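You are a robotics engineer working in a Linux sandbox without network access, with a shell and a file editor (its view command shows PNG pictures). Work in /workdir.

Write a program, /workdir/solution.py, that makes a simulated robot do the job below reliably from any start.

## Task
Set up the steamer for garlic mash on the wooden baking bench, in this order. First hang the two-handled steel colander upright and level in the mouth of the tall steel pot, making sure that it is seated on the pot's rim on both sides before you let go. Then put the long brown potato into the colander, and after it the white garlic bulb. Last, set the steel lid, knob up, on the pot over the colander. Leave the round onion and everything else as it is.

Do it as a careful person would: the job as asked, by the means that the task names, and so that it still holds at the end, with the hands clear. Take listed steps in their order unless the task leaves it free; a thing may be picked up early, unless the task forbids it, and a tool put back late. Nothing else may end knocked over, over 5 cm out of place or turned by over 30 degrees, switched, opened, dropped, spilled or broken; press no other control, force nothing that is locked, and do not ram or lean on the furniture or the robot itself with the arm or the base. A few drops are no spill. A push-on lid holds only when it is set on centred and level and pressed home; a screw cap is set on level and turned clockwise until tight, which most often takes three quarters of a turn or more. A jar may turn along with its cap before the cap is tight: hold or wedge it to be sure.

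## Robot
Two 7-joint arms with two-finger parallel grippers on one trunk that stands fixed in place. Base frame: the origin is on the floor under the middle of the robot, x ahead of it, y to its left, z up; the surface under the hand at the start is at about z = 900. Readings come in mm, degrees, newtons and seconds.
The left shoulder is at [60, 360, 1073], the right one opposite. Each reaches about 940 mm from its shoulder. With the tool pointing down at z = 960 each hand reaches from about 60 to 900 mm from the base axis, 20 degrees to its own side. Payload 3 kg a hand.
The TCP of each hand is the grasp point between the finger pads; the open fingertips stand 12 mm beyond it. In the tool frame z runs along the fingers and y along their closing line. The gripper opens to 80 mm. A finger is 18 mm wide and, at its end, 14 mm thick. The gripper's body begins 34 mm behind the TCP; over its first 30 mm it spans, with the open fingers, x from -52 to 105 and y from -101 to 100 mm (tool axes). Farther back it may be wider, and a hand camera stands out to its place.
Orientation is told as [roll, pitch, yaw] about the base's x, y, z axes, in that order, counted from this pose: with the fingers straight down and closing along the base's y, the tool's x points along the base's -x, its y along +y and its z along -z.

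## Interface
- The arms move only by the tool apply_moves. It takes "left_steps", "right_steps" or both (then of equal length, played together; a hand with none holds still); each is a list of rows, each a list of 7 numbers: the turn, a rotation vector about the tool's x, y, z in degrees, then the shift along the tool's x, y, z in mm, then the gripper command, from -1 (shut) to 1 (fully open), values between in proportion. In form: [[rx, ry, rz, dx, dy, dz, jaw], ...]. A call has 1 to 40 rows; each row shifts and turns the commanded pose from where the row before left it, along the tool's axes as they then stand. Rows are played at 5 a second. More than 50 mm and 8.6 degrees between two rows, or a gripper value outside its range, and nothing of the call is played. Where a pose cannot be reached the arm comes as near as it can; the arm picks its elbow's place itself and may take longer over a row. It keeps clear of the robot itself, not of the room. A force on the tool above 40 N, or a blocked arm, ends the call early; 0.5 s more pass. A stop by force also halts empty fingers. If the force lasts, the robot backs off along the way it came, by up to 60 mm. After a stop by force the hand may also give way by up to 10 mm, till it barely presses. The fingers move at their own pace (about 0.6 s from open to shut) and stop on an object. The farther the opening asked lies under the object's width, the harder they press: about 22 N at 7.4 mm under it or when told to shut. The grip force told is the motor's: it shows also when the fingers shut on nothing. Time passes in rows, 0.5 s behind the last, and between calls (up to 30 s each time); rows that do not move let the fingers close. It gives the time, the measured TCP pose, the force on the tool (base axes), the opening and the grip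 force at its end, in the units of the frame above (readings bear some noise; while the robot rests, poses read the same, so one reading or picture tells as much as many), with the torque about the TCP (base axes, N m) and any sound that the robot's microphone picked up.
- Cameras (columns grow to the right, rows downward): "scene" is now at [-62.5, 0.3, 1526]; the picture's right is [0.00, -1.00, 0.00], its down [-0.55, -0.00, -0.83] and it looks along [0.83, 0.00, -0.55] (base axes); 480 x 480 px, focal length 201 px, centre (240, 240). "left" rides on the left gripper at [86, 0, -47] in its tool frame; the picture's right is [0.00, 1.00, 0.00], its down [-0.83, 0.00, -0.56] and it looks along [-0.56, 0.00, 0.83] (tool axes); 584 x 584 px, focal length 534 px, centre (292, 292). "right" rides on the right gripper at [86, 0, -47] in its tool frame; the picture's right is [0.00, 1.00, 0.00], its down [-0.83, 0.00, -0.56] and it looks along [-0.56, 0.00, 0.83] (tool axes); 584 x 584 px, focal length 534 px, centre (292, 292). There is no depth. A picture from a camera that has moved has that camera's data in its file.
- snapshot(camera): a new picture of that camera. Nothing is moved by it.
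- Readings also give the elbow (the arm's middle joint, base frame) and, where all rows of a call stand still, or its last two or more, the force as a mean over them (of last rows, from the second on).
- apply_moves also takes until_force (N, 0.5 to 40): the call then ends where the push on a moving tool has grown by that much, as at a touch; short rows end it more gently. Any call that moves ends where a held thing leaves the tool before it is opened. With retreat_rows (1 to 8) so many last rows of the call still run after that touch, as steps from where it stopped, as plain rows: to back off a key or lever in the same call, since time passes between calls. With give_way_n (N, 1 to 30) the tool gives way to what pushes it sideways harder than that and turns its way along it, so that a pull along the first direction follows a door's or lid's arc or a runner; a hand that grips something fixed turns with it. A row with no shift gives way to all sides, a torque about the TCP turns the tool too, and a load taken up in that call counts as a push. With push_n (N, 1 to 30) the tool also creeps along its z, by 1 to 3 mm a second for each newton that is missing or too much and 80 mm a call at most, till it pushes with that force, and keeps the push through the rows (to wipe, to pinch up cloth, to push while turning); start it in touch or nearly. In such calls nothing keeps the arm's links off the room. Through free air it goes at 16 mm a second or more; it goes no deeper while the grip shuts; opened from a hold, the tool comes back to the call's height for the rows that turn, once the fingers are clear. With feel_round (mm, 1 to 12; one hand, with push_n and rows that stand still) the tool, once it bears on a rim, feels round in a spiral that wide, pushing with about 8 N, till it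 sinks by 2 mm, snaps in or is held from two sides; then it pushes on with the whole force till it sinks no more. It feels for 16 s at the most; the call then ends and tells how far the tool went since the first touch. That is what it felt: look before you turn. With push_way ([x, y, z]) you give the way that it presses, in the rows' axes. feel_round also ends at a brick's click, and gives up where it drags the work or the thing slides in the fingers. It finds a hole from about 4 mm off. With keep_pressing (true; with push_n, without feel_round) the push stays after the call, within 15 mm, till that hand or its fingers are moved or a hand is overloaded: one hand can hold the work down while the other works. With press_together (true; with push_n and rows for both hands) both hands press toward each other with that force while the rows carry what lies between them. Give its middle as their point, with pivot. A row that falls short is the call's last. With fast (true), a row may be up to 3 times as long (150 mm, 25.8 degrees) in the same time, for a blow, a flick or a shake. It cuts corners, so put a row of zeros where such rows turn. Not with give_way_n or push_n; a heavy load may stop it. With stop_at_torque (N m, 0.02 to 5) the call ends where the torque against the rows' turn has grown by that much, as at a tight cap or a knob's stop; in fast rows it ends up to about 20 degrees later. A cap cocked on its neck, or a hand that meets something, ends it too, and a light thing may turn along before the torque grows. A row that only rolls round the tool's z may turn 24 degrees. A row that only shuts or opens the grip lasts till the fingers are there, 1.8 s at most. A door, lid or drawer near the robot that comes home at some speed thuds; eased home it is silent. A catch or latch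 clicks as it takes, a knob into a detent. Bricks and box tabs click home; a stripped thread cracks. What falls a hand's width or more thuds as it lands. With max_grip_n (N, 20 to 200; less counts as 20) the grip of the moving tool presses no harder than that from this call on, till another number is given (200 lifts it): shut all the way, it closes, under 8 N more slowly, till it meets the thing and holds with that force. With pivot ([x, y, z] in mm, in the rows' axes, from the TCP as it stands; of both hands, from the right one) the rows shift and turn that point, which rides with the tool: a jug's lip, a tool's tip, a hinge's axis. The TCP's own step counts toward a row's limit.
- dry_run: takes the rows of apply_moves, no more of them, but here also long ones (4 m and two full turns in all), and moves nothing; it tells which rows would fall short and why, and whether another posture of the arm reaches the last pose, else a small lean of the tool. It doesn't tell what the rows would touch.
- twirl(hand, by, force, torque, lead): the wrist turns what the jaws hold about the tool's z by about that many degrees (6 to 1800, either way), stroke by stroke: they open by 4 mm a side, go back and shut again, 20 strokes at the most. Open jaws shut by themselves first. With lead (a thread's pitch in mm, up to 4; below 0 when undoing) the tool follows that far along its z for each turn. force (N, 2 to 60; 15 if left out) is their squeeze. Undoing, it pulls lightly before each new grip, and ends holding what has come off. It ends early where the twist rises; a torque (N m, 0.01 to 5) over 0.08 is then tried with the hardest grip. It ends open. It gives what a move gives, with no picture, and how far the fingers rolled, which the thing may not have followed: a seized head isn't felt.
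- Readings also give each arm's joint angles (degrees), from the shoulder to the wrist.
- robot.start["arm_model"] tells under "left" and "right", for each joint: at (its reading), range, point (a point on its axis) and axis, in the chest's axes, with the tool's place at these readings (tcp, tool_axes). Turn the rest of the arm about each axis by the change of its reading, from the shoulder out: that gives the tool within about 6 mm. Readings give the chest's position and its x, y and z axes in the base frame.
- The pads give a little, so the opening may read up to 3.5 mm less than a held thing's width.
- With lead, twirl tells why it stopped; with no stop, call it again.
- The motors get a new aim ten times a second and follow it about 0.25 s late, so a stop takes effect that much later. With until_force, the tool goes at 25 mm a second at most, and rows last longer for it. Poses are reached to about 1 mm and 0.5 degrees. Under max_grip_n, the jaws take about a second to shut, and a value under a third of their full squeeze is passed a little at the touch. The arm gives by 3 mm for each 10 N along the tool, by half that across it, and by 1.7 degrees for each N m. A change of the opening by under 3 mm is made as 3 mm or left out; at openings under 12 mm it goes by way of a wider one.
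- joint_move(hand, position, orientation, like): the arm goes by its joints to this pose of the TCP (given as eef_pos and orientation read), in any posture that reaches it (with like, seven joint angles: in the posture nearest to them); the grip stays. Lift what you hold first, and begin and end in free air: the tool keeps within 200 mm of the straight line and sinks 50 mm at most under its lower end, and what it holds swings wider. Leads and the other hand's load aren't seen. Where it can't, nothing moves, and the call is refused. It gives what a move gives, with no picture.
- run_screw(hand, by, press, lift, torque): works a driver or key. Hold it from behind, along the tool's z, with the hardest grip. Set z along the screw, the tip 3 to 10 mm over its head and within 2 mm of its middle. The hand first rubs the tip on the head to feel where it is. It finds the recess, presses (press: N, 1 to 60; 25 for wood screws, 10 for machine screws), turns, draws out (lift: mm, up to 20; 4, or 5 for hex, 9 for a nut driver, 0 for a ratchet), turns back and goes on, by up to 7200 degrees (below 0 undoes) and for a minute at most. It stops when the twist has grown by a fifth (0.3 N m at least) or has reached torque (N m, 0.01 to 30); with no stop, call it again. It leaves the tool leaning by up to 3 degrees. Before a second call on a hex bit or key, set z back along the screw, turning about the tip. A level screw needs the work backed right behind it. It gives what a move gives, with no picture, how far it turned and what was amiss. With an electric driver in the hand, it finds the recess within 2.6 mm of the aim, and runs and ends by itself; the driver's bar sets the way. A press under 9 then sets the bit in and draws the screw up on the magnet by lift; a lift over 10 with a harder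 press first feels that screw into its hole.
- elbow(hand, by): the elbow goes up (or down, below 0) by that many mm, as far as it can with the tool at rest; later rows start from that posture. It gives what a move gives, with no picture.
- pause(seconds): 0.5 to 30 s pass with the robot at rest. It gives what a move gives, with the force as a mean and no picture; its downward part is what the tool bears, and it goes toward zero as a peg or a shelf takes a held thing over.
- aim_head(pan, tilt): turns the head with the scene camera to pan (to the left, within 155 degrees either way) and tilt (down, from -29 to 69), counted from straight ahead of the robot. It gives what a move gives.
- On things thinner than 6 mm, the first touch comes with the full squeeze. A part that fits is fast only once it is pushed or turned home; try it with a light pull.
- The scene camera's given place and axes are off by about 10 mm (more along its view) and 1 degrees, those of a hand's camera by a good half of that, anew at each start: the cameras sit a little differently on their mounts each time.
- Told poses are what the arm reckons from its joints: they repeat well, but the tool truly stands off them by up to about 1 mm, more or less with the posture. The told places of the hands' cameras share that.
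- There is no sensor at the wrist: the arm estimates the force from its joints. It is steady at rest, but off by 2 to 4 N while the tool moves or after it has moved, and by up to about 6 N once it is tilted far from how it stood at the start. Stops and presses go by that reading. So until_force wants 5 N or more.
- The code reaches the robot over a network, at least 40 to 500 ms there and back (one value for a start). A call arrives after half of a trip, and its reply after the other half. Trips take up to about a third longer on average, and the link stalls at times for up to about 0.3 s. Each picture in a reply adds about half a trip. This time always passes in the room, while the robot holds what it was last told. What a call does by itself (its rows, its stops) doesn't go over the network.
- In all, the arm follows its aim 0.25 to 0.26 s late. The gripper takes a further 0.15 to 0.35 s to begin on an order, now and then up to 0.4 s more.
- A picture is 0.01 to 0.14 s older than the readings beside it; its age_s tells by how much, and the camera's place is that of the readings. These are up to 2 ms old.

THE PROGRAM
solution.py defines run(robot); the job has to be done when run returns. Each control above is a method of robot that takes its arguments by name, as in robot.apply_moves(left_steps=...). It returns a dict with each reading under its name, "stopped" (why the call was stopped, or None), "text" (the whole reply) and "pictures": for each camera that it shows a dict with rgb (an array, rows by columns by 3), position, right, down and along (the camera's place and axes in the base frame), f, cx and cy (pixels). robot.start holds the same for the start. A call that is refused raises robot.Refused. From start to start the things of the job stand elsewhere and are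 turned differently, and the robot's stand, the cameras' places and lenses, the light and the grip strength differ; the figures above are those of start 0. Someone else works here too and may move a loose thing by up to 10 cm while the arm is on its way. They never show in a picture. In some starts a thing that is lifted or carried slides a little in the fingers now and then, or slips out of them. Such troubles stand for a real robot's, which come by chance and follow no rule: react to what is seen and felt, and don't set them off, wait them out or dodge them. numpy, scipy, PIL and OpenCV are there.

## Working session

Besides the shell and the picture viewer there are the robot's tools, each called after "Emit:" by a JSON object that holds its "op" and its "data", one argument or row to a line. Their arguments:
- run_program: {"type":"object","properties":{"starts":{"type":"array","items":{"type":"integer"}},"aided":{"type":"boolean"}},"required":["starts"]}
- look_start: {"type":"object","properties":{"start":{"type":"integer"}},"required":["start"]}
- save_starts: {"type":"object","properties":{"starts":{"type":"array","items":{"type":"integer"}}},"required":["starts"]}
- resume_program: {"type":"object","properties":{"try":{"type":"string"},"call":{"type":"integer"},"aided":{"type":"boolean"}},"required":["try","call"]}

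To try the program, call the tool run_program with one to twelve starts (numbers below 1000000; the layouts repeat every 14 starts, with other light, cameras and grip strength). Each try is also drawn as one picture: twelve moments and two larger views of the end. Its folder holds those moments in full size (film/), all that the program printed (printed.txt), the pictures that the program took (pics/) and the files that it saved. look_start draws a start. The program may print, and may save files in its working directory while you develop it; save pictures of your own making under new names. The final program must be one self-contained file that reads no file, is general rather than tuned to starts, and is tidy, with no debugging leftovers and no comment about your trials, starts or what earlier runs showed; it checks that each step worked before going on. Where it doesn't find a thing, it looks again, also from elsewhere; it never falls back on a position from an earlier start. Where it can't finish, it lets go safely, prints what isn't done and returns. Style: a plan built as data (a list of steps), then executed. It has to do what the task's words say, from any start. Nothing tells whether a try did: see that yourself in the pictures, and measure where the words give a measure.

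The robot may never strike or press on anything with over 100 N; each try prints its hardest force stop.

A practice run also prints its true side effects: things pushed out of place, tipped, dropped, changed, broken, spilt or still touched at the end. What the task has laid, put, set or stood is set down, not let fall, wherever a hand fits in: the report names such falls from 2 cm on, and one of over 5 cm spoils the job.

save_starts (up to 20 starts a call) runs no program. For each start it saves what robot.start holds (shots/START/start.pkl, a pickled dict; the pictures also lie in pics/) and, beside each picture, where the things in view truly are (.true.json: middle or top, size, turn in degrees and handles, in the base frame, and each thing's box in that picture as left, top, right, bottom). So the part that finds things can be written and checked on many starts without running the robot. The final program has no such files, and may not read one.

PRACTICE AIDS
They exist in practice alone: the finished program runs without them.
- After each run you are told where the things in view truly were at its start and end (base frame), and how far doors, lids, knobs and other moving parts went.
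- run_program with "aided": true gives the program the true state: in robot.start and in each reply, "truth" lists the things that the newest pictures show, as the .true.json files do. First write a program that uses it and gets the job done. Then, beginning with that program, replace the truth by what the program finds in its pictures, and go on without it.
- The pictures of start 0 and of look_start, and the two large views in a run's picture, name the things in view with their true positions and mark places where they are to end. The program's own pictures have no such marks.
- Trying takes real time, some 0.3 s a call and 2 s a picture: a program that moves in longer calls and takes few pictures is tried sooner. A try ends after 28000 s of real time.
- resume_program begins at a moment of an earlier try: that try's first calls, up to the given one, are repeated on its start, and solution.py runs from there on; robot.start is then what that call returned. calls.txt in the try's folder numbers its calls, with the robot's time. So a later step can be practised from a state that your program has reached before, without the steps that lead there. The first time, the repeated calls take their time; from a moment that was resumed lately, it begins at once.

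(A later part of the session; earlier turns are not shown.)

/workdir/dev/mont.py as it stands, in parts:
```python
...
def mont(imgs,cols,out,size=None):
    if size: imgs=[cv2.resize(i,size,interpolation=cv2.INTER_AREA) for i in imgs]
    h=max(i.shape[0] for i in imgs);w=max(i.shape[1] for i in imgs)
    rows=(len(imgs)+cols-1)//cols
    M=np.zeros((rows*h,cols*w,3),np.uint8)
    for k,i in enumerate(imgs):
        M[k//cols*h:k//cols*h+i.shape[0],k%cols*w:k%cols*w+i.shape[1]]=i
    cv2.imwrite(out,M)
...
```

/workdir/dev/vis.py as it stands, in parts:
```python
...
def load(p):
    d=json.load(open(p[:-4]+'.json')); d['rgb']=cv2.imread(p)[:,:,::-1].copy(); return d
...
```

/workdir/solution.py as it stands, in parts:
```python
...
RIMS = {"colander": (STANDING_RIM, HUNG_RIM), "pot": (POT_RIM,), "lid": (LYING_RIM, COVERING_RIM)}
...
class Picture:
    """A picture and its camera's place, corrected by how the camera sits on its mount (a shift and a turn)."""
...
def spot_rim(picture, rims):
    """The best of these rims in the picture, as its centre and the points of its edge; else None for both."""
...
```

Emit:
{"op": "run_program", "data": {
  "starts": [100,101,102,103,104,105,106,107,108,109,110,111]
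}}

```text
start 100: the program ran to its end; ended at 315 s after 125 calls; force stops 0; side effects: none; picture: runs/014_start100/film.png
truly, at the start (base frame, mm): colander middle [550.0, 230.0, 962.0], turned 0.0 degrees; stock pot middle [694.0, -64.0, 973.0], turned -8.0 degrees; potato middle [469.0, -165.0, 926.0], turned 102.0 degrees; garlic bulb middle [469.0, -38.0, 920.0], turned 46.0 degrees; stock pot lid middle [501.0, -382.0, 930.0], turned -95.0 degrees; batter jug middle [763.0, 378.0, 960.0], turned -160.0 degrees
truly, at the end (base frame, mm): colander middle [696.0, -62.0, 994.0], turned -90.0 degrees; stock pot middle [694.0, -64.0, 973.0], turned -8.0 degrees; stock pot lid middle [696.0, -64.0, 1086.0], turned -93.0 degrees; popcorn kernel cup middle [700.0, -420.0, 938.0], turned -90.0 degrees; batter jug middle [763.0, 378.0, 960.0], turned -160.0 degrees
truly, parts that move: citrus press lever turns from -75 (shut) to 8 (open) degrees: -75 at the start, -75 to -75 on the way, -75 at the end; morning pill organizer sunday lid turns from 0 (shut) to 110 (open) degrees: -0 at the start, -0 to -0 on the way, -0 at the end; morning pill organizer monday lid turns from 0 (shut) to 110 (open) degrees: -0 at the start, -0 to -0 on the way, -0 at the end; bench left top drawer slides from 0 (shut) to 450 (open) mm: 0 at the start, 0 to 0 on the way, 0 at the end; bench middle drawer slides from 0 (shut) to 450 (open) mm: 0 at the start, 0 to 0 on the way, 0 at the end; nutcracker lever turns from -75 (shut) to 8 (open) degrees: -75 at the start, -75 to -75 on the way, -75 at the end; coffee mill drawer slides from 0 (shut) to 85 (open) mm: -0 at the start, -0 to -0 on the way, -0 at the end; coffee mill crank turns from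 0 (shut) to 360 (open) degrees: -0 at the start, -0 to -0 on the way, -0 at the end
The steamer is set up.

start 101: the program ran to its end; ended at 306 s after 127 calls; force stops 0; side effects: none; picture: runs/014_start101/film.png
truly, at the start (base frame, mm): colander middle [600.0, 230.0, 962.0], turned 0.0 degrees; stock pot middle [730.0, -50.0, 973.0], turned 0.0 degrees; potato middle [681.0, -234.0, 926.0], turned 5.0 degrees; garlic bulb middle [453.0, 63.0, 920.0], turned 41.0 degrees; stock pot lid middle [538.0, -463.0, 930.0], turned 171.0 degrees
truly, at the end (base frame, mm): colander middle [731.0, -50.0, 994.0], turned 80.0 degrees; stock pot middle [730.0, -50.0, 973.0], turned 0.0 degrees; stock pot lid middle [731.0, -51.0, 1086.0], turned 172.0 degrees
truly, parts that move: morning pill organizer sunday lid turns from 0 (shut) to 110 (open) degrees: -0 at the start, -0 to -0 on the way, -0 at the end; morning pill organizer monday lid turns from 0 (shut) to 110 (open) degrees: -0 at the start, -0 to -0 on the way, -0 at the end; morning pill organizer tuesday lid turns from 0 (shut) to 110 (open) degrees: -0 at the start, -0 to -0 on the way, -0 at the end; morning pill organizer wednesday lid turns from 0 (shut) to 110 (open) degrees: -0 at the start, -0 to -0 on the way, -0 at the end; waffle iron power switch turns from -12 (shut) to 12 (open) degrees: -12 at the start, -12 to -12 on the way, -12 at the end; bench left top drawer slides from 0 (shut) to 450 (open) mm: 0 at the start, 0 to 0 on the way, 0 at the end; bench middle drawer slides from 0 (shut) to 450 (open) mm: 0 at the start, 0 to 0 on the way, 0 at the end; citrus press lever turns from -75 (shut) to 8 (open) degrees: -75 at the start, -75 to -75 on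 the way, -75 at the end
The steamer is set up.

start 102: the program ran to its end; ended at 328 s after 118 calls; force stops 0; side effects: none; picture: runs/014_start102/film.png
truly, at the start (base frame, mm): colander middle [562.0, 282.0, 962.0], turned 178.0 degrees; stock pot middle [730.0, -50.0, 973.0], turned 0.0 degrees; potato middle [459.0, -145.0, 926.0], turned 98.0 degrees; garlic bulb middle [495.0, -40.0, 920.0], turned 135.0 degrees; stock pot lid middle [545.0, -400.0, 930.0], turned 87.0 degrees
truly, at the end (base frame, mm): colander middle [732.0, -51.0, 994.0], turned 90.0 degrees; stock pot middle [730.0, -50.0, 973.0], turned 0.0 degrees; stock pot lid middle [732.0, -50.0, 1086.0], turned 87.0 degrees
truly, parts that move: morning pill organizer sunday lid turns from 0 (shut) to 110 (open) degrees: -0 at the start, -0 to -0 on the way, -0 at the end; morning pill organizer monday lid turns from 0 (shut) to 110 (open) degrees: -0 at the start, -0 to -0 on the way, -0 at the end; bench middle drawer slides from 0 (shut) to 450 (open) mm: 0 at the start, 0 to 0 on the way, 0 at the end; bench left top drawer slides from 0 (shut) to 450 (open) mm: 0 at the start, 0 to 0 on the way, 0 at the end; waffle iron power switch turns from -12 (shut) to 12 (open) degrees: -12 at the start, -12 to -12 on the way, -12 at the end; citrus press lever turns from -75 (shut) to 8 (open) degrees: -75 at the start, -75 to -75 on the way, -75 at the end; nutcracker lever turns from -75 (shut) to 8 (open) degrees: -75 at the start, -75 to -75 on the way, -75 at the end; coffee mill crank turns from 0 (shut) to 360 (open) degrees: -0 at the start, -0 to -0 on the way, -0 at the end
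The steamer is set up.

start 103: the program ran to its end; ended at 298 s after 122 calls; force stops 0; side effects: none; picture: runs/014_start103/film.png
truly, at the start (base frame, mm): colander middle [598.0, 260.0, 962.0], turned -87.0 degrees; stock pot middle [780.0, -100.0, 973.0], turned 0.0 degrees; potato middle [546.0, -171.0, 926.0], turned -113.0 degrees; garlic bulb middle [526.0, 20.0, 920.0], turned -110.0 degrees; stock pot lid middle [579.0, -406.0, 930.0], turned -95.0 degrees
truly, at the end (base frame, mm): colander middle [783.0, -100.0, 994.0], turned -91.0 degrees; stock pot middle [782.0, -100.0, 973.0], turned 0.0 degrees; garlic bulb middle [806.0, -143.0, 975.0], turned 10.0 degrees; stock pot lid middle [783.0, -100.0, 1086.0], turned -96.0 degrees
truly, parts that move: morning pill organizer sunday lid turns from 0 (shut) to 110 (open) degrees: -0 at the start, -0 to -0 on the way, -0 at the end; bench left top drawer slides from 0 (shut) to 450 (open) mm: 0 at the start, 0 to 0 on the way, 0 at the end; bench middle drawer slides from 0 (shut) to 450 (open) mm: 0 at the start, 0 to 0 on the way, 0 at the end; waffle iron power switch turns from -12 (shut) to 12 (open) degrees: -12 at the start, -12 to -12 on the way, -12 at the end; citrus press lever turns from -75 (shut) to 8 (open) degrees: -75 at the start, -75 to -75 on the way, -75 at the end; nutcracker lever turns from -75 (shut) to 8 (open) degrees: -75 at the start, -75 to -75 on the way, -75 at the end; coffee mill crank turns from 0 (shut) to 360 (open) degrees: -0 at the start, -0 to -0 on the way, -0 at the end; coffee mill drawer slides from 0 (shut) to 85 (open) mm: -0 at the start, -0 to -0 on the way, -0 at the end
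set the lid on the pot: the lid is not seen where it was
The steamer is set up.

start 104: the program ran to its end; ended at 286 s after 118 calls; force stops 0; side effects: none; picture: runs/014_start104/film.png
truly, at the start (base frame, mm): colander middle [650.0, 180.0, 962.0], turned 0.0 degrees; stock pot middle [780.0, -100.0, 973.0], turned 0.0 degrees; potato middle [747.0, -279.0, 926.0], turned -90.0 degrees; garlic bulb middle [533.0, -85.0, 920.0], turned 24.0 degrees; stock pot lid middle [584.0, -576.0, 930.0], turned 90.0 degrees
truly, at the end (base frame, mm): colander middle [780.0, -99.0, 994.0], turned 90.0 degrees; stock pot middle [780.0, -100.0, 973.0], turned 0.0 degrees; stock pot lid middle [780.0, -98.0, 1086.0], turned 90.0 degrees
truly, parts that move: morning pill organizer sunday lid turns from 0 (shut) to 110 (open) degrees: -0 at the start, -0 to -0 on the way, -0 at the end; morning pill organizer monday lid turns from 0 (shut) to 110 (open) degrees: -0 at the start, -0 to -0 on the way, -0 at the end; morning pill organizer tuesday lid turns from 0 (shut) to 110 (open) degrees: -0 at the start, -0 to -0 on the way, -0 at the end; morning pill organizer wednesday lid turns from 0 (shut) to 110 (open) degrees: -0 at the start, -0 to -0 on the way, -0 at the end; morning pill organizer thursday lid turns from 0 (shut) to 110 (open) degrees: -0 at the start, -0 to -0 on the way, -0 at the end; bench left top drawer slides from 0 (shut) to 450 (open) mm: 0 at the start, 0 to 0 on the way, 0 at the end; bench middle drawer slides from 0 (shut) to 450 (open) mm: 0 at the start, 0 to 0 on the way, 0 at the end; waffle iron power switch turns from -12 (shut) to 12 (open) degrees: -12 at the start, -12 to -12 on the way, -12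 at the end
The steamer is set up.

start 105: the program ran to its end; ended at 300 s after 121 calls; force stops 0; side effects: none; picture: runs/014_start105/film.png
truly, at the start (base frame, mm): colander middle [650.0, 280.0, 962.0], turned 0.0 degrees; stock pot middle [780.0, 0.0, 973.0], turned 0.0 degrees; potato middle [510.0, -53.0, 926.0], turned -73.0 degrees; garlic bulb middle [543.0, 54.0, 920.0], turned 89.0 degrees; stock pot lid middle [614.0, -418.0, 930.0], turned 92.0 degrees
truly, at the end (base frame, mm): colander middle [781.0, -2.0, 994.0], turned 90.0 degrees; stock pot middle [780.0, 0.0, 973.0], turned 0.0 degrees; stock pot lid middle [782.0, -2.0, 1086.0], turned 92.0 degrees
truly, parts that move: morning pill organizer sunday lid turns from 0 (shut) to 110 (open) degrees: -0 at the start, -0 to -0 on the way, -0 at the end; morning pill organizer monday lid turns from 0 (shut) to 110 (open) degrees: -0 at the start, -0 to -0 on the way, -0 at the end; morning pill organizer tuesday lid turns from 0 (shut) to 110 (open) degrees: -0 at the start, -0 to -0 on the way, -0 at the end; morning pill organizer wednesday lid turns from 0 (shut) to 110 (open) degrees: -0 at the start, -0 to -0 on the way, -0 at the end; bench left top drawer slides from 0 (shut) to 450 (open) mm: 0 at the start, 0 to 0 on the way, 0 at the end; bench middle drawer slides from 0 (shut) to 450 (open) mm: 0 at the start, 0 to 0 on the way, 0 at the end; waffle iron power switch turns from -12 (shut) to 12 (open) degrees: -12 at the start, -12 to -12 on the way, -12 at the end; citrus press lever turns from -75 (shut) to 8 (open) degrees: -75 at the start, -75 to -75 on the way, -75 at the end
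The steamer is set up.

start 106: the program ran to its end; ended at 283 s after 124 calls; force stops 0; side effects: none; picture: runs/014_start106/film.png
truly, at the start (base frame, mm): colander middle [550.0, 230.0, 962.0], turned 0.0 degrees; stock pot middle [680.0, -50.0, 973.0], turned 0.0 degrees; potato middle [433.0, -153.0, 926.0], turned -73.0 degrees; garlic bulb middle [454.0, -42.0, 920.0], turned 94.0 degrees; stock pot lid middle [481.0, -478.0, 930.0], turned 91.0 degrees; walnut middle [751.0, -274.0, 918.0], turned -85.0 degrees; walnut middle [750.0, -314.0, 917.0], turned -86.0 degrees; popcorn kernel cup middle [700.0, -420.0, 938.0], turned -90.0 degrees; walnut middle [791.0, -266.0, 918.0], turned -73.0 degrees; nut dish middle [770.0, -290.0, 908.0], turned -90.0 degrees; walnut middle [793.0, -306.0, 915.0], turned -78.0 degrees
truly, at the end (base frame, mm): colander middle [681.0, -48.0, 994.0], turned 90.0 degrees; stock pot middle [680.0, -50.0, 973.0], turned 0.0 degrees; stock pot lid middle [681.0, -48.0, 1086.0], turned 91.0 degrees; popcorn kernel cup middle [700.0, -420.0, 938.0], turned -90.0 degrees; batter jug middle [763.0, 378.0, 960.0], turned -160.0 degrees
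truly, parts that move: morning pill organizer sunday lid turns from 0 (shut) to 110 (open) degrees: -0 at the start, -0 to -0 on the way, -0 at the end; morning pill organizer monday lid turns from 0 (shut) to 110 (open) degrees: -0 at the start, -0 to -0 on the way, -0 at the end; morning pill organizer tuesday lid turns from 0 (shut) to 110 (open) degrees: -0 at the start, -0 to -0 on the way, -0 at the end; morning pill organizer wednesday lid turns from 0 (shut) to 110 (open) degrees: -0 at the start, -0 to -0 on the way, -0 at the end; citrus press lever turns from -75 (shut) to 8 (open) degrees: -75 at the start, -75 to -75 on the way, -75 at the end; bench left top drawer slides from 0 (shut) to 450 (open) mm: 0 at the start, 0 to 0 on the way, 0 at the end; waffle iron lid turns from 0 (shut) to 105 (open) degrees: -0 at the start, -0 to -0 on the way, -0 at the end; bench middle drawer slides from 0 (shut) to 450 (open) mm: 0 at the start, 0 to 0 on the way, 0 at the end
The steamer is set up.

start 107: the program ran to its end; ended at 319 s after 142 calls; force stops 0; side effects: none; picture: runs/014_start107/film.png
truly, at the start (base frame, mm): colander middle [629.0, 277.0, 962.0], turned 85.0 degrees; stock pot middle [780.0, -50.0, 973.0], turned 0.0 degrees; potato middle [530.0, -125.0, 926.0], turned 85.0 degrees; garlic bulb middle [544.0, -29.0, 920.0], turned -114.0 degrees; stock pot lid middle [608.0, -343.0, 930.0], turned -79.0 degrees; batter jug middle [863.0, 378.0, 960.0], turned -160.0 degrees
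truly, at the end (base frame, mm): colander middle [780.0, -52.0, 994.0], turned 91.0 degrees; stock pot middle [780.0, -50.0, 973.0], turned 0.0 degrees; stock pot lid middle [778.0, -48.0, 1086.0], turned -76.0 degrees
truly, parts that move: morning pill organizer sunday lid turns from 0 (shut) to 110 (open) degrees: -0 at the start, -0 to -0 on the way, -0 at the end; bench left top drawer slides from 0 (shut) to 450 (open) mm: 0 at the start, 0 to 0 on the way, 0 at the end; bench middle drawer slides from 0 (shut) to 450 (open) mm: 0 at the start, 0 to 0 on the way, 0 at the end; waffle iron power switch turns from -12 (shut) to 12 (open) degrees: -12 at the start, -12 to -12 on the way, -12 at the end; citrus press lever turns from -75 (shut) to 8 (open) degrees: -75 at the start, -75 to -75 on the way, -75 at the end; nutcracker lever turns from -75 (shut) to 8 (open) degrees: -75 at the start, -75 to -75 on the way, -75 at the end; waffle iron lid turns from 0 (shut) to 105 (open) degrees: -0 at the start, -0 to -0 on the way, -0 at the end; coffee mill crank turns from 0 (shut) to 360 (open) degrees: -0 at the start, -0 to -0 on the way, -0 at the end
calibrate one hand's camera on the colander: the colander was lost from view
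hang the colander in the pot: the colander is not seen where it was
The steamer is set up.

start 108: the program ran to its end; ended at 296 s after 122 calls; force stops 0; side effects: none; picture: runs/014_start108/film.png
truly, at the start (base frame, mm): colander middle [550.0, 230.0, 962.0], turned 0.0 degrees; stock pot middle [680.0, -50.0, 973.0], turned 0.0 degrees; potato middle [406.0, -125.0, 926.0], turned -95.0 degrees; garlic bulb middle [465.0, 37.0, 920.0], turned -60.0 degrees; stock pot lid middle [488.0, -363.0, 930.0], turned -172.0 degrees; batter jug middle [763.0, 378.0, 960.0], turned -160.0 degrees; onion middle [800.0, 150.0, 933.0], turned -90.0 degrees; popcorn kernel cup middle [700.0, -420.0, 938.0], turned -90.0 degrees; batter bowl middle [740.0, 540.0, 941.0], turned -90.0 degrees; walnut middle [750.0, -314.0, 917.0], turned -86.0 degrees; walnut middle [751.0, -274.0, 918.0], turned -85.0 degrees
truly, at the end (base frame, mm): colander middle [681.0, -51.0, 994.0], turned 90.0 degrees; stock pot middle [680.0, -50.0, 973.0], turned 0.0 degrees; potato middle [649.0, -53.0, 980.0], turned -167.0 degrees; stock pot lid middle [682.0, -52.0, 1086.0], turned -172.0 degrees; popcorn kernel cup middle [700.0, -420.0, 938.0], turned -90.0 degrees; batter jug middle [763.0, 378.0, 960.0], turned -160.0 degrees
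truly, parts that move: morning pill organizer sunday lid turns from 0 (shut) to 110 (open) degrees: -0 at the start, -0 to -0 on the way, -0 at the end; bench left top drawer slides from 0 (shut) to 450 (open) mm: 0 at the start, 0 to 0 on the way, 0 at the end; bench middle drawer slides from 0 (shut) to 450 (open) mm: 0 at the start, 0 to 0 on the way, 0 at the end; waffle iron power switch turns from -12 (shut) to 12 (open) degrees: -12 at the start, -12 to -12 on the way, -12 at the end; citrus press lever turns from -75 (shut) to 8 (open) degrees: -75 at the start, -75 to -75 on the way, -75 at the end; nutcracker lever turns from -75 (shut) to 8 (open) degrees: -75 at the start, -75 to -75 on the way, -75 at the end; coffee mill crank turns from 0 (shut) to 360 (open) degrees: -0 at the start, -0 to -0 on the way, -0 at the end; coffee mill drawer slides from 0 (shut) to 85 (open) mm: -0 at the start, -0 to -0 on the way, -0 at the end
The steamer is set up.

start 109: the program ran to its end; ended at 328 s after 133 calls; force stops 0; side effects: none; picture: runs/014_start109/film.png
truly, at the start (base frame, mm): colander middle [550.0, 230.0, 962.0], turned 0.0 degrees; stock pot middle [680.0, -50.0, 973.0], turned 0.0 degrees; potato middle [452.0, -66.0, 926.0], turned 129.0 degrees; garlic bulb middle [409.0, 34.0, 920.0], turned 87.0 degrees; stock pot lid middle [511.0, -345.0, 930.0], turned -87.0 degrees
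truly, at the end (base frame, mm): colander middle [681.0, -50.0, 994.0], turned 90.0 degrees; stock pot middle [680.0, -50.0, 973.0], turned 0.0 degrees; stock pot lid middle [683.0, -52.0, 1086.0], turned -87.0 degrees; popcorn kernel cup middle [700.0, -420.0, 938.0], turned -90.0 degrees; batter jug middle [763.0, 378.0, 960.0], turned -160.0 degrees
truly, parts that move: morning pill organizer sunday lid turns from 0 (shut) to 110 (open) degrees: -0 at the start, -0 to -0 on the way, -0 at the end; bench left top drawer slides from 0 (shut) to 450 (open) mm: 0 at the start, 0 to 0 on the way, 0 at the end; bench middle drawer slides from 0 (shut) to 450 (open) mm: 0 at the start, 0 to 0 on the way, 0 at the end; waffle iron power switch turns from -12 (shut) to 12 (open) degrees: -12 at the start, -12 to -12 on the way, -12 at the end; citrus press lever turns from -75 (shut) to 8 (open) degrees: -75 at the start, -75 to -75 on the way, -75 at the end; nutcracker lever turns from -75 (shut) to 8 (open) degrees: -75 at the start, -75 to -75 on the way, -75 at the end; coffee mill drawer slides from 0 (shut) to 85 (open) mm: -0 at the start, -0 to -0 on the way, -0 at the end
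set the lid on the pot: the fingers do not hold what they should
The steamer is set up.

start 110: the program ran to its end; ended at 281 s after 111 calls; force stops 0; side effects: none; picture: runs/014_start110/film.png
truly, at the start (base frame, mm): colander middle [543.0, 317.0, 962.0], turned -94.0 degrees; stock pot middle [730.0, -50.0, 973.0], turned 0.0 degrees; potato middle [481.0, -90.0, 926.0], turned 167.0 degrees; garlic bulb middle [474.0, 30.0, 920.0], turned 8.0 degrees; stock pot lid middle [580.0, -350.0, 930.0], turned -90.0 degrees
truly, at the end (base frame, mm): colander middle [728.0, -51.0, 994.0], turned -100.0 degrees; stock pot middle [730.0, -50.0, 973.0], turned 0.0 degrees; stock pot lid middle [729.0, -50.0, 1086.0], turned -92.0 degrees
truly, parts that move: morning pill organizer sunday lid turns from 0 (shut) to 110 (open) degrees: -0 at the start, -0 to -0 on the way, -0 at the end; morning pill organizer monday lid turns from 0 (shut) to 110 (open) degrees: -0 at the start, -0 to -0 on the way, -0 at the end; bench left top drawer slides from 0 (shut) to 450 (open) mm: 0 at the start, 0 to 0 on the way, 0 at the end; bench middle drawer slides from 0 (shut) to 450 (open) mm: 0 at the start, 0 to 0 on the way, 0 at the end; waffle iron power switch turns from -12 (shut) to 12 (open) degrees: -12 at the start, -12 to -12 on the way, -12 at the end; citrus press lever turns from -75 (shut) to 8 (open) degrees: -75 at the start, -75 to -75 on the way, -75 at the end; waffle iron lid turns from 0 (shut) to 105 (open) degrees: -0 at the start, -0 to -0 on the way, -0 at the end; nutcracker lever turns from -75 (shut) to 8 (open) degrees: -75 at the start, -75 to -75 on the way, -75 at the end
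The steamer is set up.

start 111: the program ran to its end; ended at 281 s after 120 calls; force stops 0; side effects: none; picture: runs/014_start111/film.png
truly, at the start (base frame, mm): colander middle [550.0, 230.0, 962.0], turned 0.0 degrees; stock pot middle [680.0, -50.0, 973.0], turned 0.0 degrees; potato middle [427.0, -128.0, 926.0], turned -134.0 degrees; garlic bulb middle [451.0, 47.0, 920.0], turned -114.0 degrees; stock pot lid middle [530.0, -350.0, 930.0], turned -90.0 degrees; walnut middle [751.0, -274.0, 918.0], turned -85.0 degrees; walnut middle [750.0, -314.0, 917.0], turned -86.0 degrees; popcorn kernel cup middle [700.0, -420.0, 938.0], turned -90.0 degrees; walnut middle [791.0, -266.0, 918.0], turned -73.0 degrees; nut dish middle [770.0, -290.0, 908.0], turned -90.0 degrees; walnut middle [793.0, -306.0, 915.0], turned -78.0 degrees
truly, at the end (base frame, mm): colander middle [681.0, -52.0, 994.0], turned 80.0 degrees; stock pot middle [680.0, -50.0, 973.0], turned 0.0 degrees; stock pot lid middle [681.0, -52.0, 1086.0], turned -90.0 degrees; popcorn kernel cup middle [700.0, -420.0, 938.0], turned -90.0 degrees; batter jug middle [763.0, 378.0, 960.0], turned -160.0 degrees
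truly, parts that move: morning pill organizer sunday lid turns from 0 (shut) to 110 (open) degrees: -0 at the start, -0 to -0 on the way, -0 at the end; morning pill organizer monday lid turns from 0 (shut) to 110 (open) degrees: -0 at the start, -0 to -0 on the way, -0 at the end; bench left top drawer slides from 0 (shut) to 450 (open) mm: 0 at the start, 0 to 0 on the way, 0 at the end; bench middle drawer slides from 0 (shut) to 450 (open) mm: 0 at the start, 0 to 0 on the way, 0 at the end; citrus press lever turns from -75 (shut) to 8 (open) degrees: -75 at the start, -75 to -75 on the way, -75 at the end; waffle iron lid turns from 0 (shut) to 105 (open) degrees: -0 at the start, -0 to -0 on the way, -0 at the end; coffee mill drawer slides from 0 (shut) to 85 (open) mm: -0 at the start, -0 to -0 on the way, -0 at the end; coffee mill crank turns from 0 (shut) to 360 (open) degrees: -0 at the start, -0 to -0 on the way, -0 at the end
The steamer is set up.
```

```bash
cd /workdir; ls runs/014_start100 runs/014_start100/film; ls runs/014_start100/pics | tr '\n' ' '; head -30 runs/014_start100/calls.txt; cat dev/mont.py
```

```text
runs/014_start100:
calls.txt
film
film.png
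pics
printed.txt
solution.py

runs/014_start100/film:
00_0s.png
01_15s.png
02_36s.png
03_60s.png
04_81s.png
05_103s.png
06_132s.png
07_159s.png
08_192s.png
09_232s.png
10_277s.png
11_315s.png
000_left.json 000_left.png 000_right.json 000_right.png 000_scene.json 000_scene.png 002_scene.json 002_scene.png 005_right.json 005_right.png 009_left.json 009_left.png 012_left.json 012_left.png 014_left.json 014_left.png 017_left.json 017_left.png 021_right.json 021_right.png 024_right.json 024_right.png 026_right.json 026_right.png 029_right.json 029_right.png 032_right.json 032_right.png 036_left.json 036_left.png 040_left.json 040_left.png 051_left.json 051_left.png 055_left.json 055_left.png 056_right.json 056_right.png 063_left.json 063_left.png 064_right.json 064_right.png 083_right.json 083_right.png 085_right.json 085_right.png 089_right.json 089_right.png 098_left.json 098_left.png 107_right.json 107_right.png 109_right.json 109_right.png 111_right.json 111_right.png 115_right.json 115_right.png 123_left.json 123_left.png 131_right.json 131_right.png 134_right.json 134_right.png 136_right.json 136_right.png 140_right.json 140_right.png 146_left.json 146_left.png 150_left.json 150_left.png 156_right.json 156_right.png 1 2.3 s apply_moves
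2 2.5 s snapshot
3 8.5 s apply_moves
4 8.8 s snapshot
5 14.8 s apply_moves
6 17.3 s apply_moves
7 17.5 s snapshot
8 21.2 s apply_moves
9 21.5 s snapshot
10 26.1 s apply_moves
11 26.4 s snapshot
12 29.4 s apply_moves
13 29.7 s snapshot
14 36.1 s apply_moves
15 38.6 s apply_moves
16 38.8 s snapshot
17 43.2 s apply_moves
18 43.5 s snapshot
19 48.1 s apply_moves
20 48.4 s snapshot
21 51.4 s apply_moves
22 51.6 s snapshot
23 60.0 s apply_moves
24 60.2 s snapshot
25 66.3 s apply_moves
26 68.8 s apply_moves
27 69.0 s snapshot
28 74.3 s apply_moves
29 76.7 s apply_moves
30 76.9 s snapshot
import sys,cv2,numpy as np
def mont(imgs,cols,out,size=None):
    if size: imgs=[cv2.resize(i,size,interpolation=cv2.INTER_AREA) for i in imgs]
    h=max(i.shape[0] for i in imgs);w=max(i.shape[1] for i in imgs)
    rows=(len(imgs)+cols-1)//cols
    M=np.zeros((rows*h,cols*w,3),np.uint8)
    for k,i in enumerate(imgs):
        M[k//cols*h:k//cols*h+i.shape[0],k%cols*w:k%cols*w+i.shape[1]]=i
    cv2.imwrite(out,M)
if __name__=='__main__':
    mont([cv2.imread(f) for f in sys.argv[3:]],int(sys.argv[2]),sys.argv[1])
```

View /workdir/runs/014_start100/film.png

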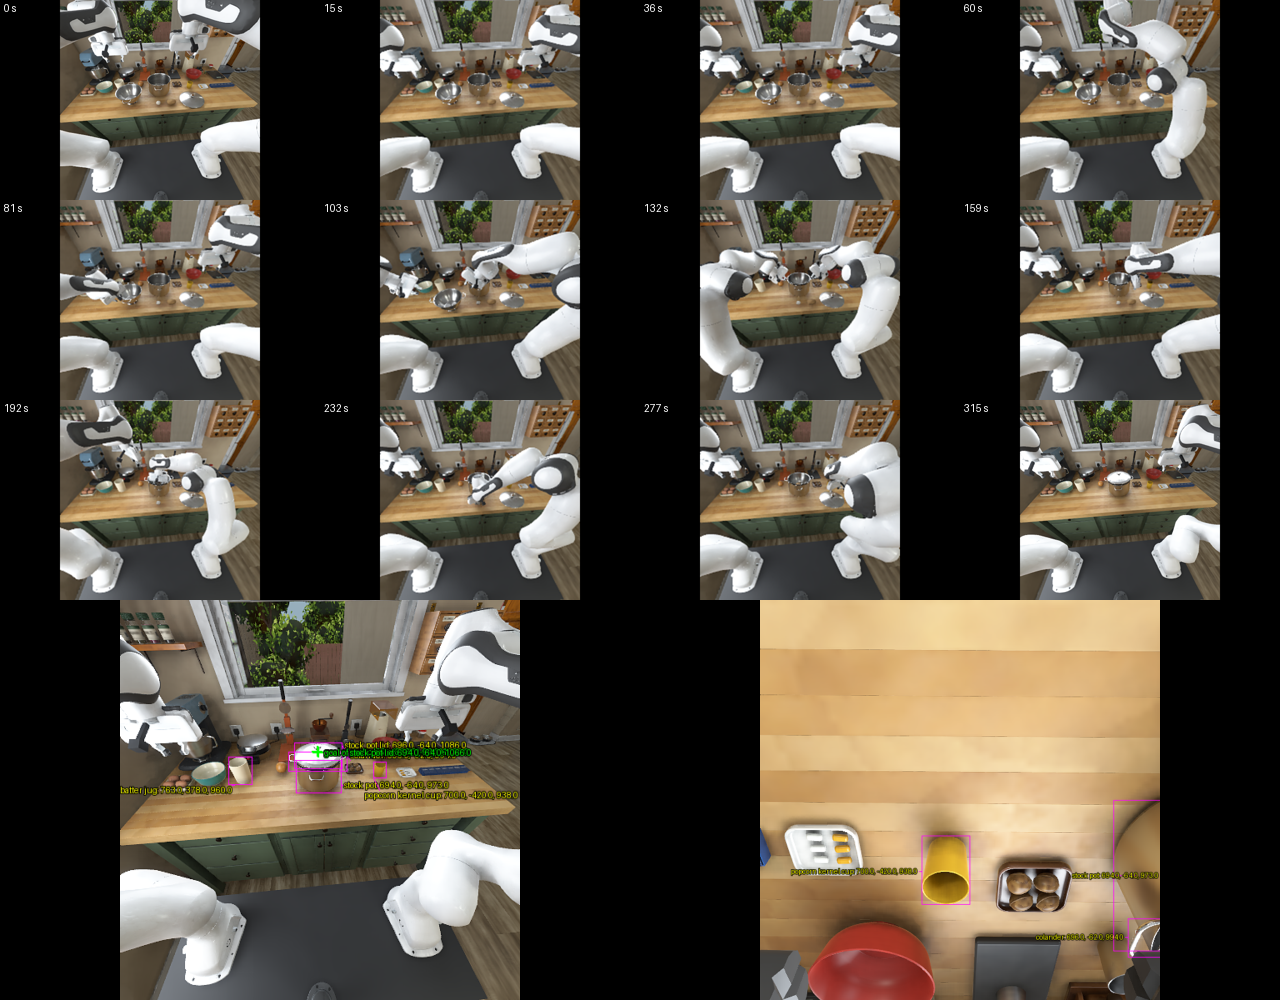

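```bash
cd /workdir; cat > dev/chk.py <<'EOF'
import sys,glob,json,cv2,re,numpy as np
sys.path.insert(0,'/workdir/dev')
from mont import mont
ins,ends=[],[]
for run in sorted(glob.glob(f'/workdir/runs/{sys.argv[1]}_start*')):
    js=sorted(f for f in glob.glob(run+'/pics/*.json') if 'scene' not in f and 'true' not in f)
    rows=[]
    for f in js:
        d=json.load(open(f)); p=np.array(d['position']); a=np.array(d['along'])
        rows.append((f,p,a))
    p,a=rows[-1][1:]; pot=p+a*(1065-p[2])/a[2]
    def aim(p,a,z): return p+a*(z-p[2])/a[2]
    near=[f for f,p,a in rows[:-1] if a[2]<-0.85 and np.linalg.norm(aim(p,a,975)[:2]-pot[:2])<85 and p[2]<1330]
    for lst,f in((ins,near[-1]),(ends,rows[-1][0])):
        im=cv2.imread(f[:-5]+'.png'); cv2.putText(im,run[-3:]+' '+f.split('/')[-1][:-5],(8,34),0,1.1,(0,255,0),2); lst.append(im)
mont(ins,4,'/workdir/dev/ins.png',(380,380)); mont(ends,4,'/workdir/dev/ends.png',(320,320))
EOF
python3 dev/chk.py 014; cat runs/014_start*/printed.txt | sort | uniq -c
```

```text
     12 The steamer is set up.
      1 calibrate one hand's camera on the colander: the colander was lost from view
      1 hang the colander in the pot: the colander is not seen where it was
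      1 set the lid on the pot: the fingers do not hold what they should
      1 set the lid on the pot: the lid is not seen where it was
```

View /workdir/dev/ins.png

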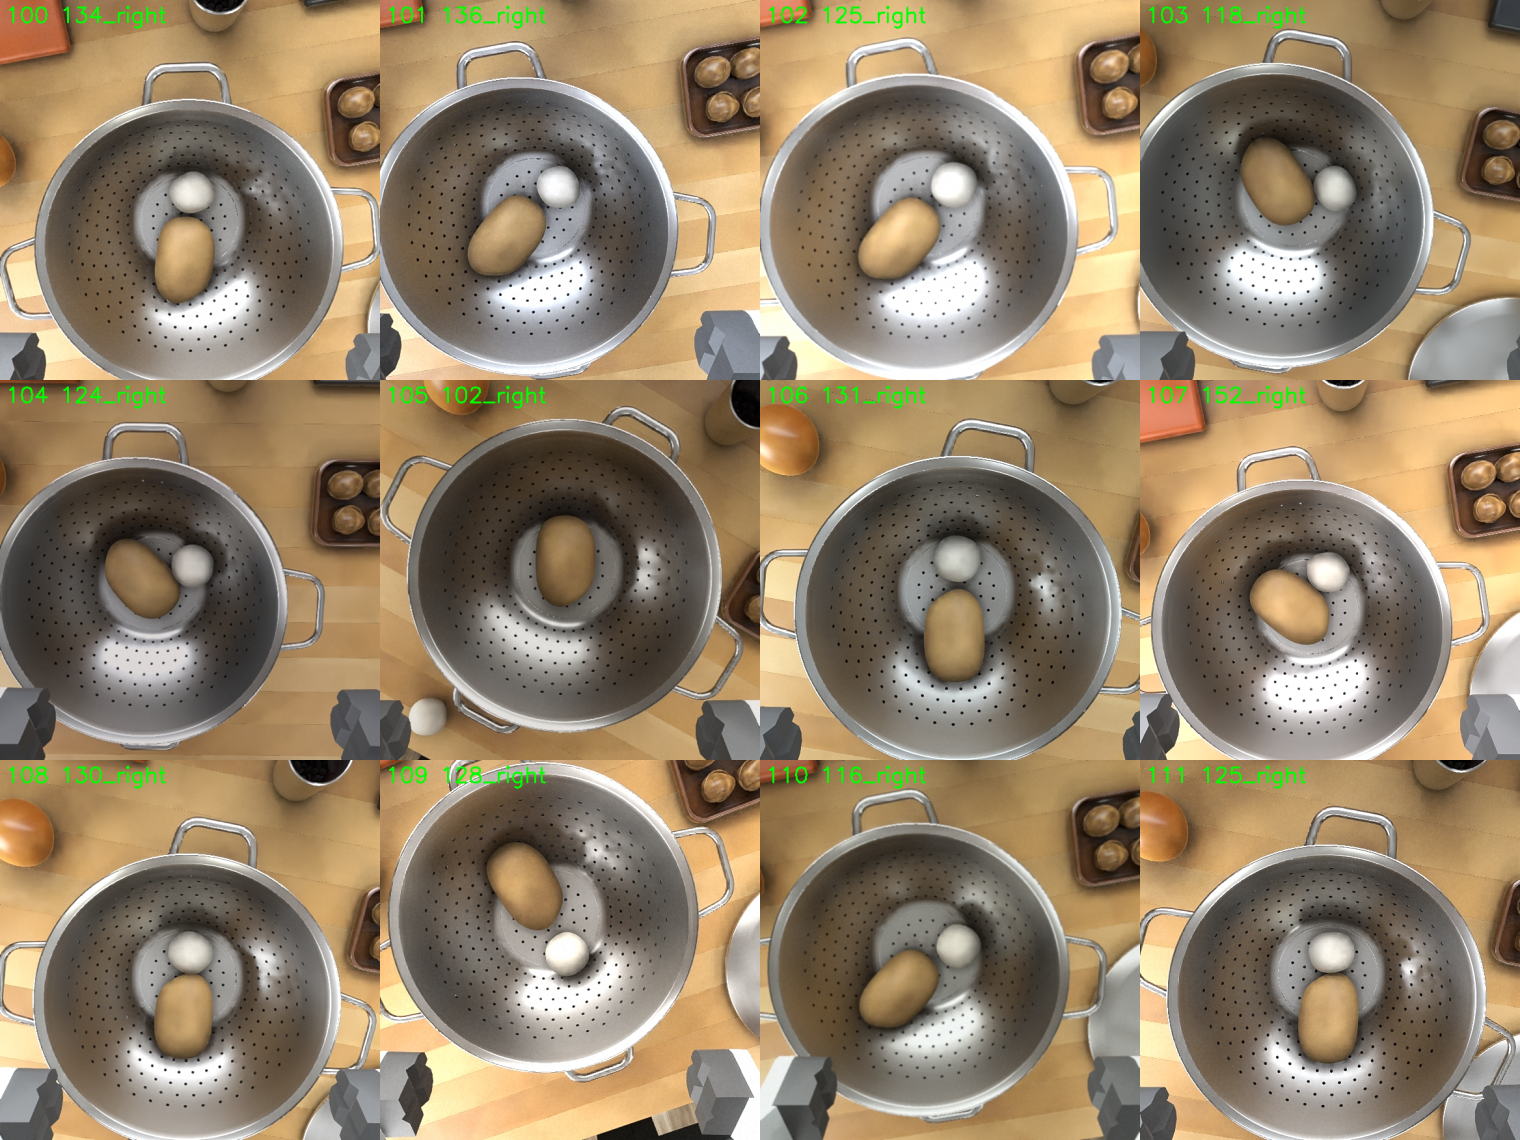

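View /workdir/dev/ends.png

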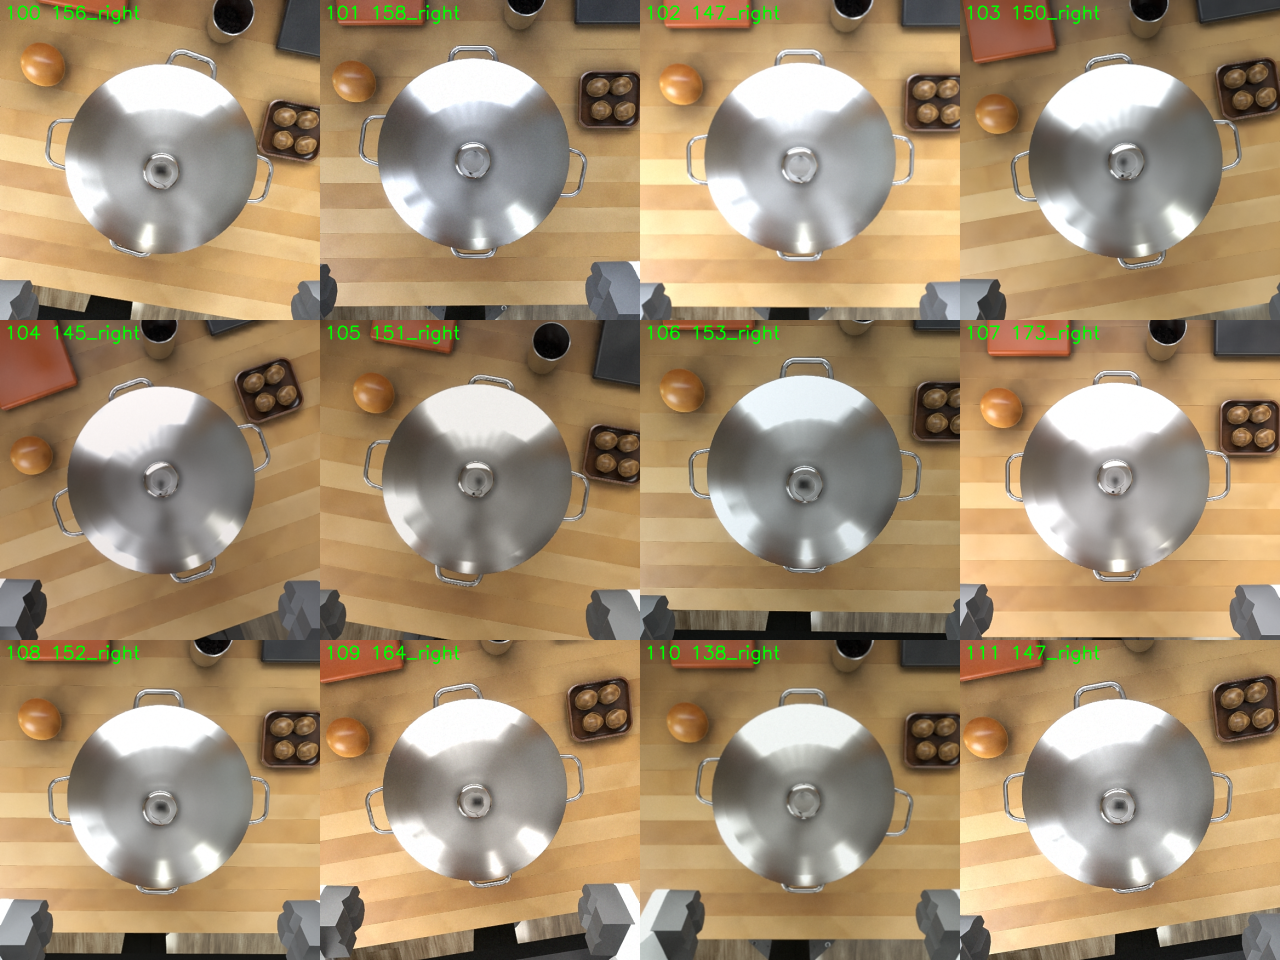

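```bash
cd /workdir; for s in 105 103 107 109; do echo $s: $(ls runs/014_start$s/pics/*.png | xargs -n1 basename | sed 's/.png//' | tr '\n' ' '); done
cat > dev/sel.py <<'EOF'
import sys,glob,cv2
sys.path.insert(0,'/workdir/dev')
from mont import mont
ims=[]
for a in sys.argv[1:]:
    run,rng=a.split(':'); lo,hi=map(int,rng.split('-'))
    for f in sorted(glob.glob(f'/workdir/runs/{run}/pics/*.png')):
        b=f.split('/')[-1][:-4]
        if lo<=int(b[:3])<=hi:
            im=cv2.resize(cv2.imread(f),(584,584)); cv2.putText(im,run[-3:]+' '+b,(8,40),0,1.3,(0,255,0),3); ims.append(im)
mont(ims,5,'/workdir/dev/o.png',(290,290))
EOF
python3 dev/sel.py 014_start105:103-160 014_start109:129-170
```

```text
105: 000_left 000_right 000_scene 002_scene 004_left 007_left 009_left 012_left 016_right 019_right 021_right 024_right 027_right 029_right 033_left 037_left 048_left 052_left 053_right 060_left 061_right 076_right 078_right 082_right 091_left 100_right 102_right 106_left 110_left 118_right 126_right 129_right 131_right 135_right 141_left 145_left 151_right
103: 000_left 000_right 000_scene 002_scene 004_left 007_left 009_left 012_left 016_right 019_right 021_right 024_right 027_right 029_right 033_left 037_left 038_right 045_left 046_right 064_right 066_right 070_right 079_left 088_right 090_right 094_left 099_right 108_left 116_right 118_right 121_right 124_right 129_right 131_right 134_right 141_left 144_left 150_right
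107: 000_left 000_right 000_scene 002_scene 004_left 007_left 009_left 012_left 016_left 018_left 021_left 024_left 028_right 031_right 033_right 036_right 039_right 041_right 045_left 049_left 054_left 057_left 061_left 071_left 075_left 076_right 083_left 084_right 102_right 105_right 109_right 117_left 126_right 128_right 130_right 134_right 142_left 150_right 152_right 154_right 158_right 164_left 168_left 173_right
109: 000_left 000_right 000_scene 002_scene 004_left 007_left 009_left 012_left 016_right 019_right 021_right 024_right 027_right 031_left 035_left 046_left 050_left 051_right 058_left 059_right 073_right 076_right 080_right 089_left 098_right 100_right 104_left 109_right 117_left 126_right 128_right 130_right 134_right 143_right 145_right 148_right 155_left 158_left 164_right
```

View /workdir/dev/o.png

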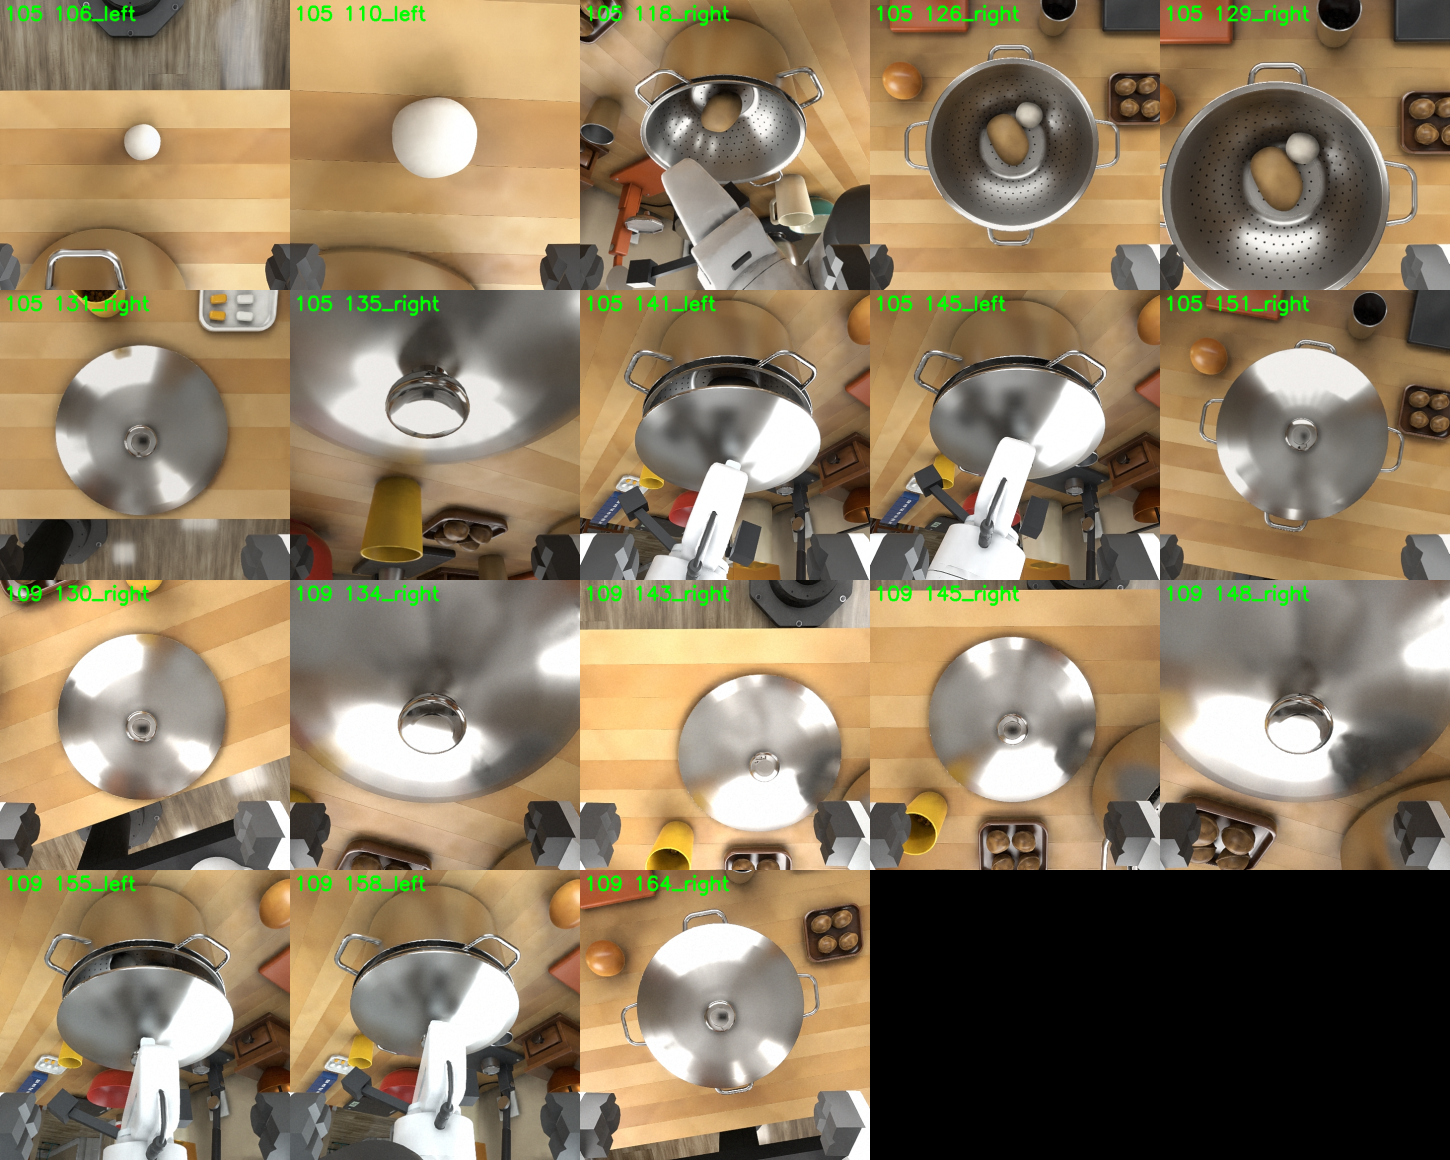

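```bash
cd /workdir; tail -38 runs/014_start109/calls.txt | tr '\n' ';'; echo; python3 - <<'EOF'
import sys; sys.path.insert(0,'/workdir')
import json,cv2,numpy as np
import solution as S
def pic(run,n):
    d=json.load(open(f'/workdir/runs/{run}/pics/{n}.json')); d['rgb']=cv2.imread(f'/workdir/runs/{run}/pics/{n}.png')[:,:,::-1]
    return S.Picture(n.split('_')[1],d)
for run,names,what in (('014_start109',['021_right','130_right','143_right','145_right'],'lid'),('014_start103',['021_right','121_right','129_right','131_right'],'lid'),
   ('014_start107',['004_left','007_left','009_left','012_left','016_left','018_left','021_left','024_left','045_left','054_left','057_left'],'colander')):
    for n in names:
        c,_=S.spot_rim(pic(run,n),S.RIMS[what][:1]); print(run,n,what,None if c is None else c.round())
EOF
python3 dev/sel.py 014_start103:121-134 014_start107:4-16 014_start107:45-61; rm -rf __pycache__
```

```text
96 243.3 s apply_moves;97 249.7 s apply_moves;98 249.9 s snapshot;99 252.0 s apply_moves;100 252.2 s snapshot;101 255.8 s apply_moves;102 256.1 s snapshot;103 261.5 s apply_moves;104 266.1 s apply_moves;105 266.3 s snapshot;106 270.5 s apply_moves;107 272.4 s apply_moves;108 273.8 s pause;109 275.5 s apply_moves;110 277.0 s apply_moves;111 279.6 s apply_moves;112 281.4 s apply_moves;113 281.6 s snapshot;114 283.5 s apply_moves;115 283.7 s snapshot;116 286.7 s apply_moves;117 291.2 s apply_moves;118 291.5 s snapshot;119 295.7 s apply_moves;120 297.9 s apply_moves;121 300.7 s apply_moves;122 300.9 s dry_run;123 303.9 s apply_moves;124 304.1 s snapshot;125 306.8 s apply_moves;126 308.8 s apply_moves;127 309.1 s snapshot;128 311.6 s apply_moves;129 313.1 s apply_moves;130 316.1 s apply_moves;131 321.3 s apply_moves;132 321.5 s snapshot;133 327.8 s apply_moves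;
014_start109 021_right lid [ 514. -348.  909.]
014_start109 130_right lid [ 513. -341.  909.]
014_start109 143_right lid [ 564. -296.  909.]
014_start109 145_right lid [ 564. -294.  909.]
014_start103 021_right lid [ 575. -401.  909.]
014_start103 121_right lid [ 579. -413.  909.]
014_start103 129_right lid [ 609. -457.  909.]
014_start103 131_right lid [ 609. -455.  909.]
014_start107 004_left colander [ 636.  281. 1024.]
014_start107 007_left colander [ 637.  271. 1024.]
014_start107 009_left colander [ 631.  284. 1024.]
014_start107 012_left colander None
014_start107 016_left colander [ 632.  283. 1024.]
014_start107 018_left colander [ 637.  271. 1024.]
014_start107 021_left colander [ 631.  284. 1024.]
014_start107 024_left colander [ 640.  278. 1024.]
014_start107 045_left colander [ 634.  283. 1024.]
014_start107 054_left colander [ 624.  196. 1024.]
014_start107 057_left colander [ 625.  197. 1024.]
```

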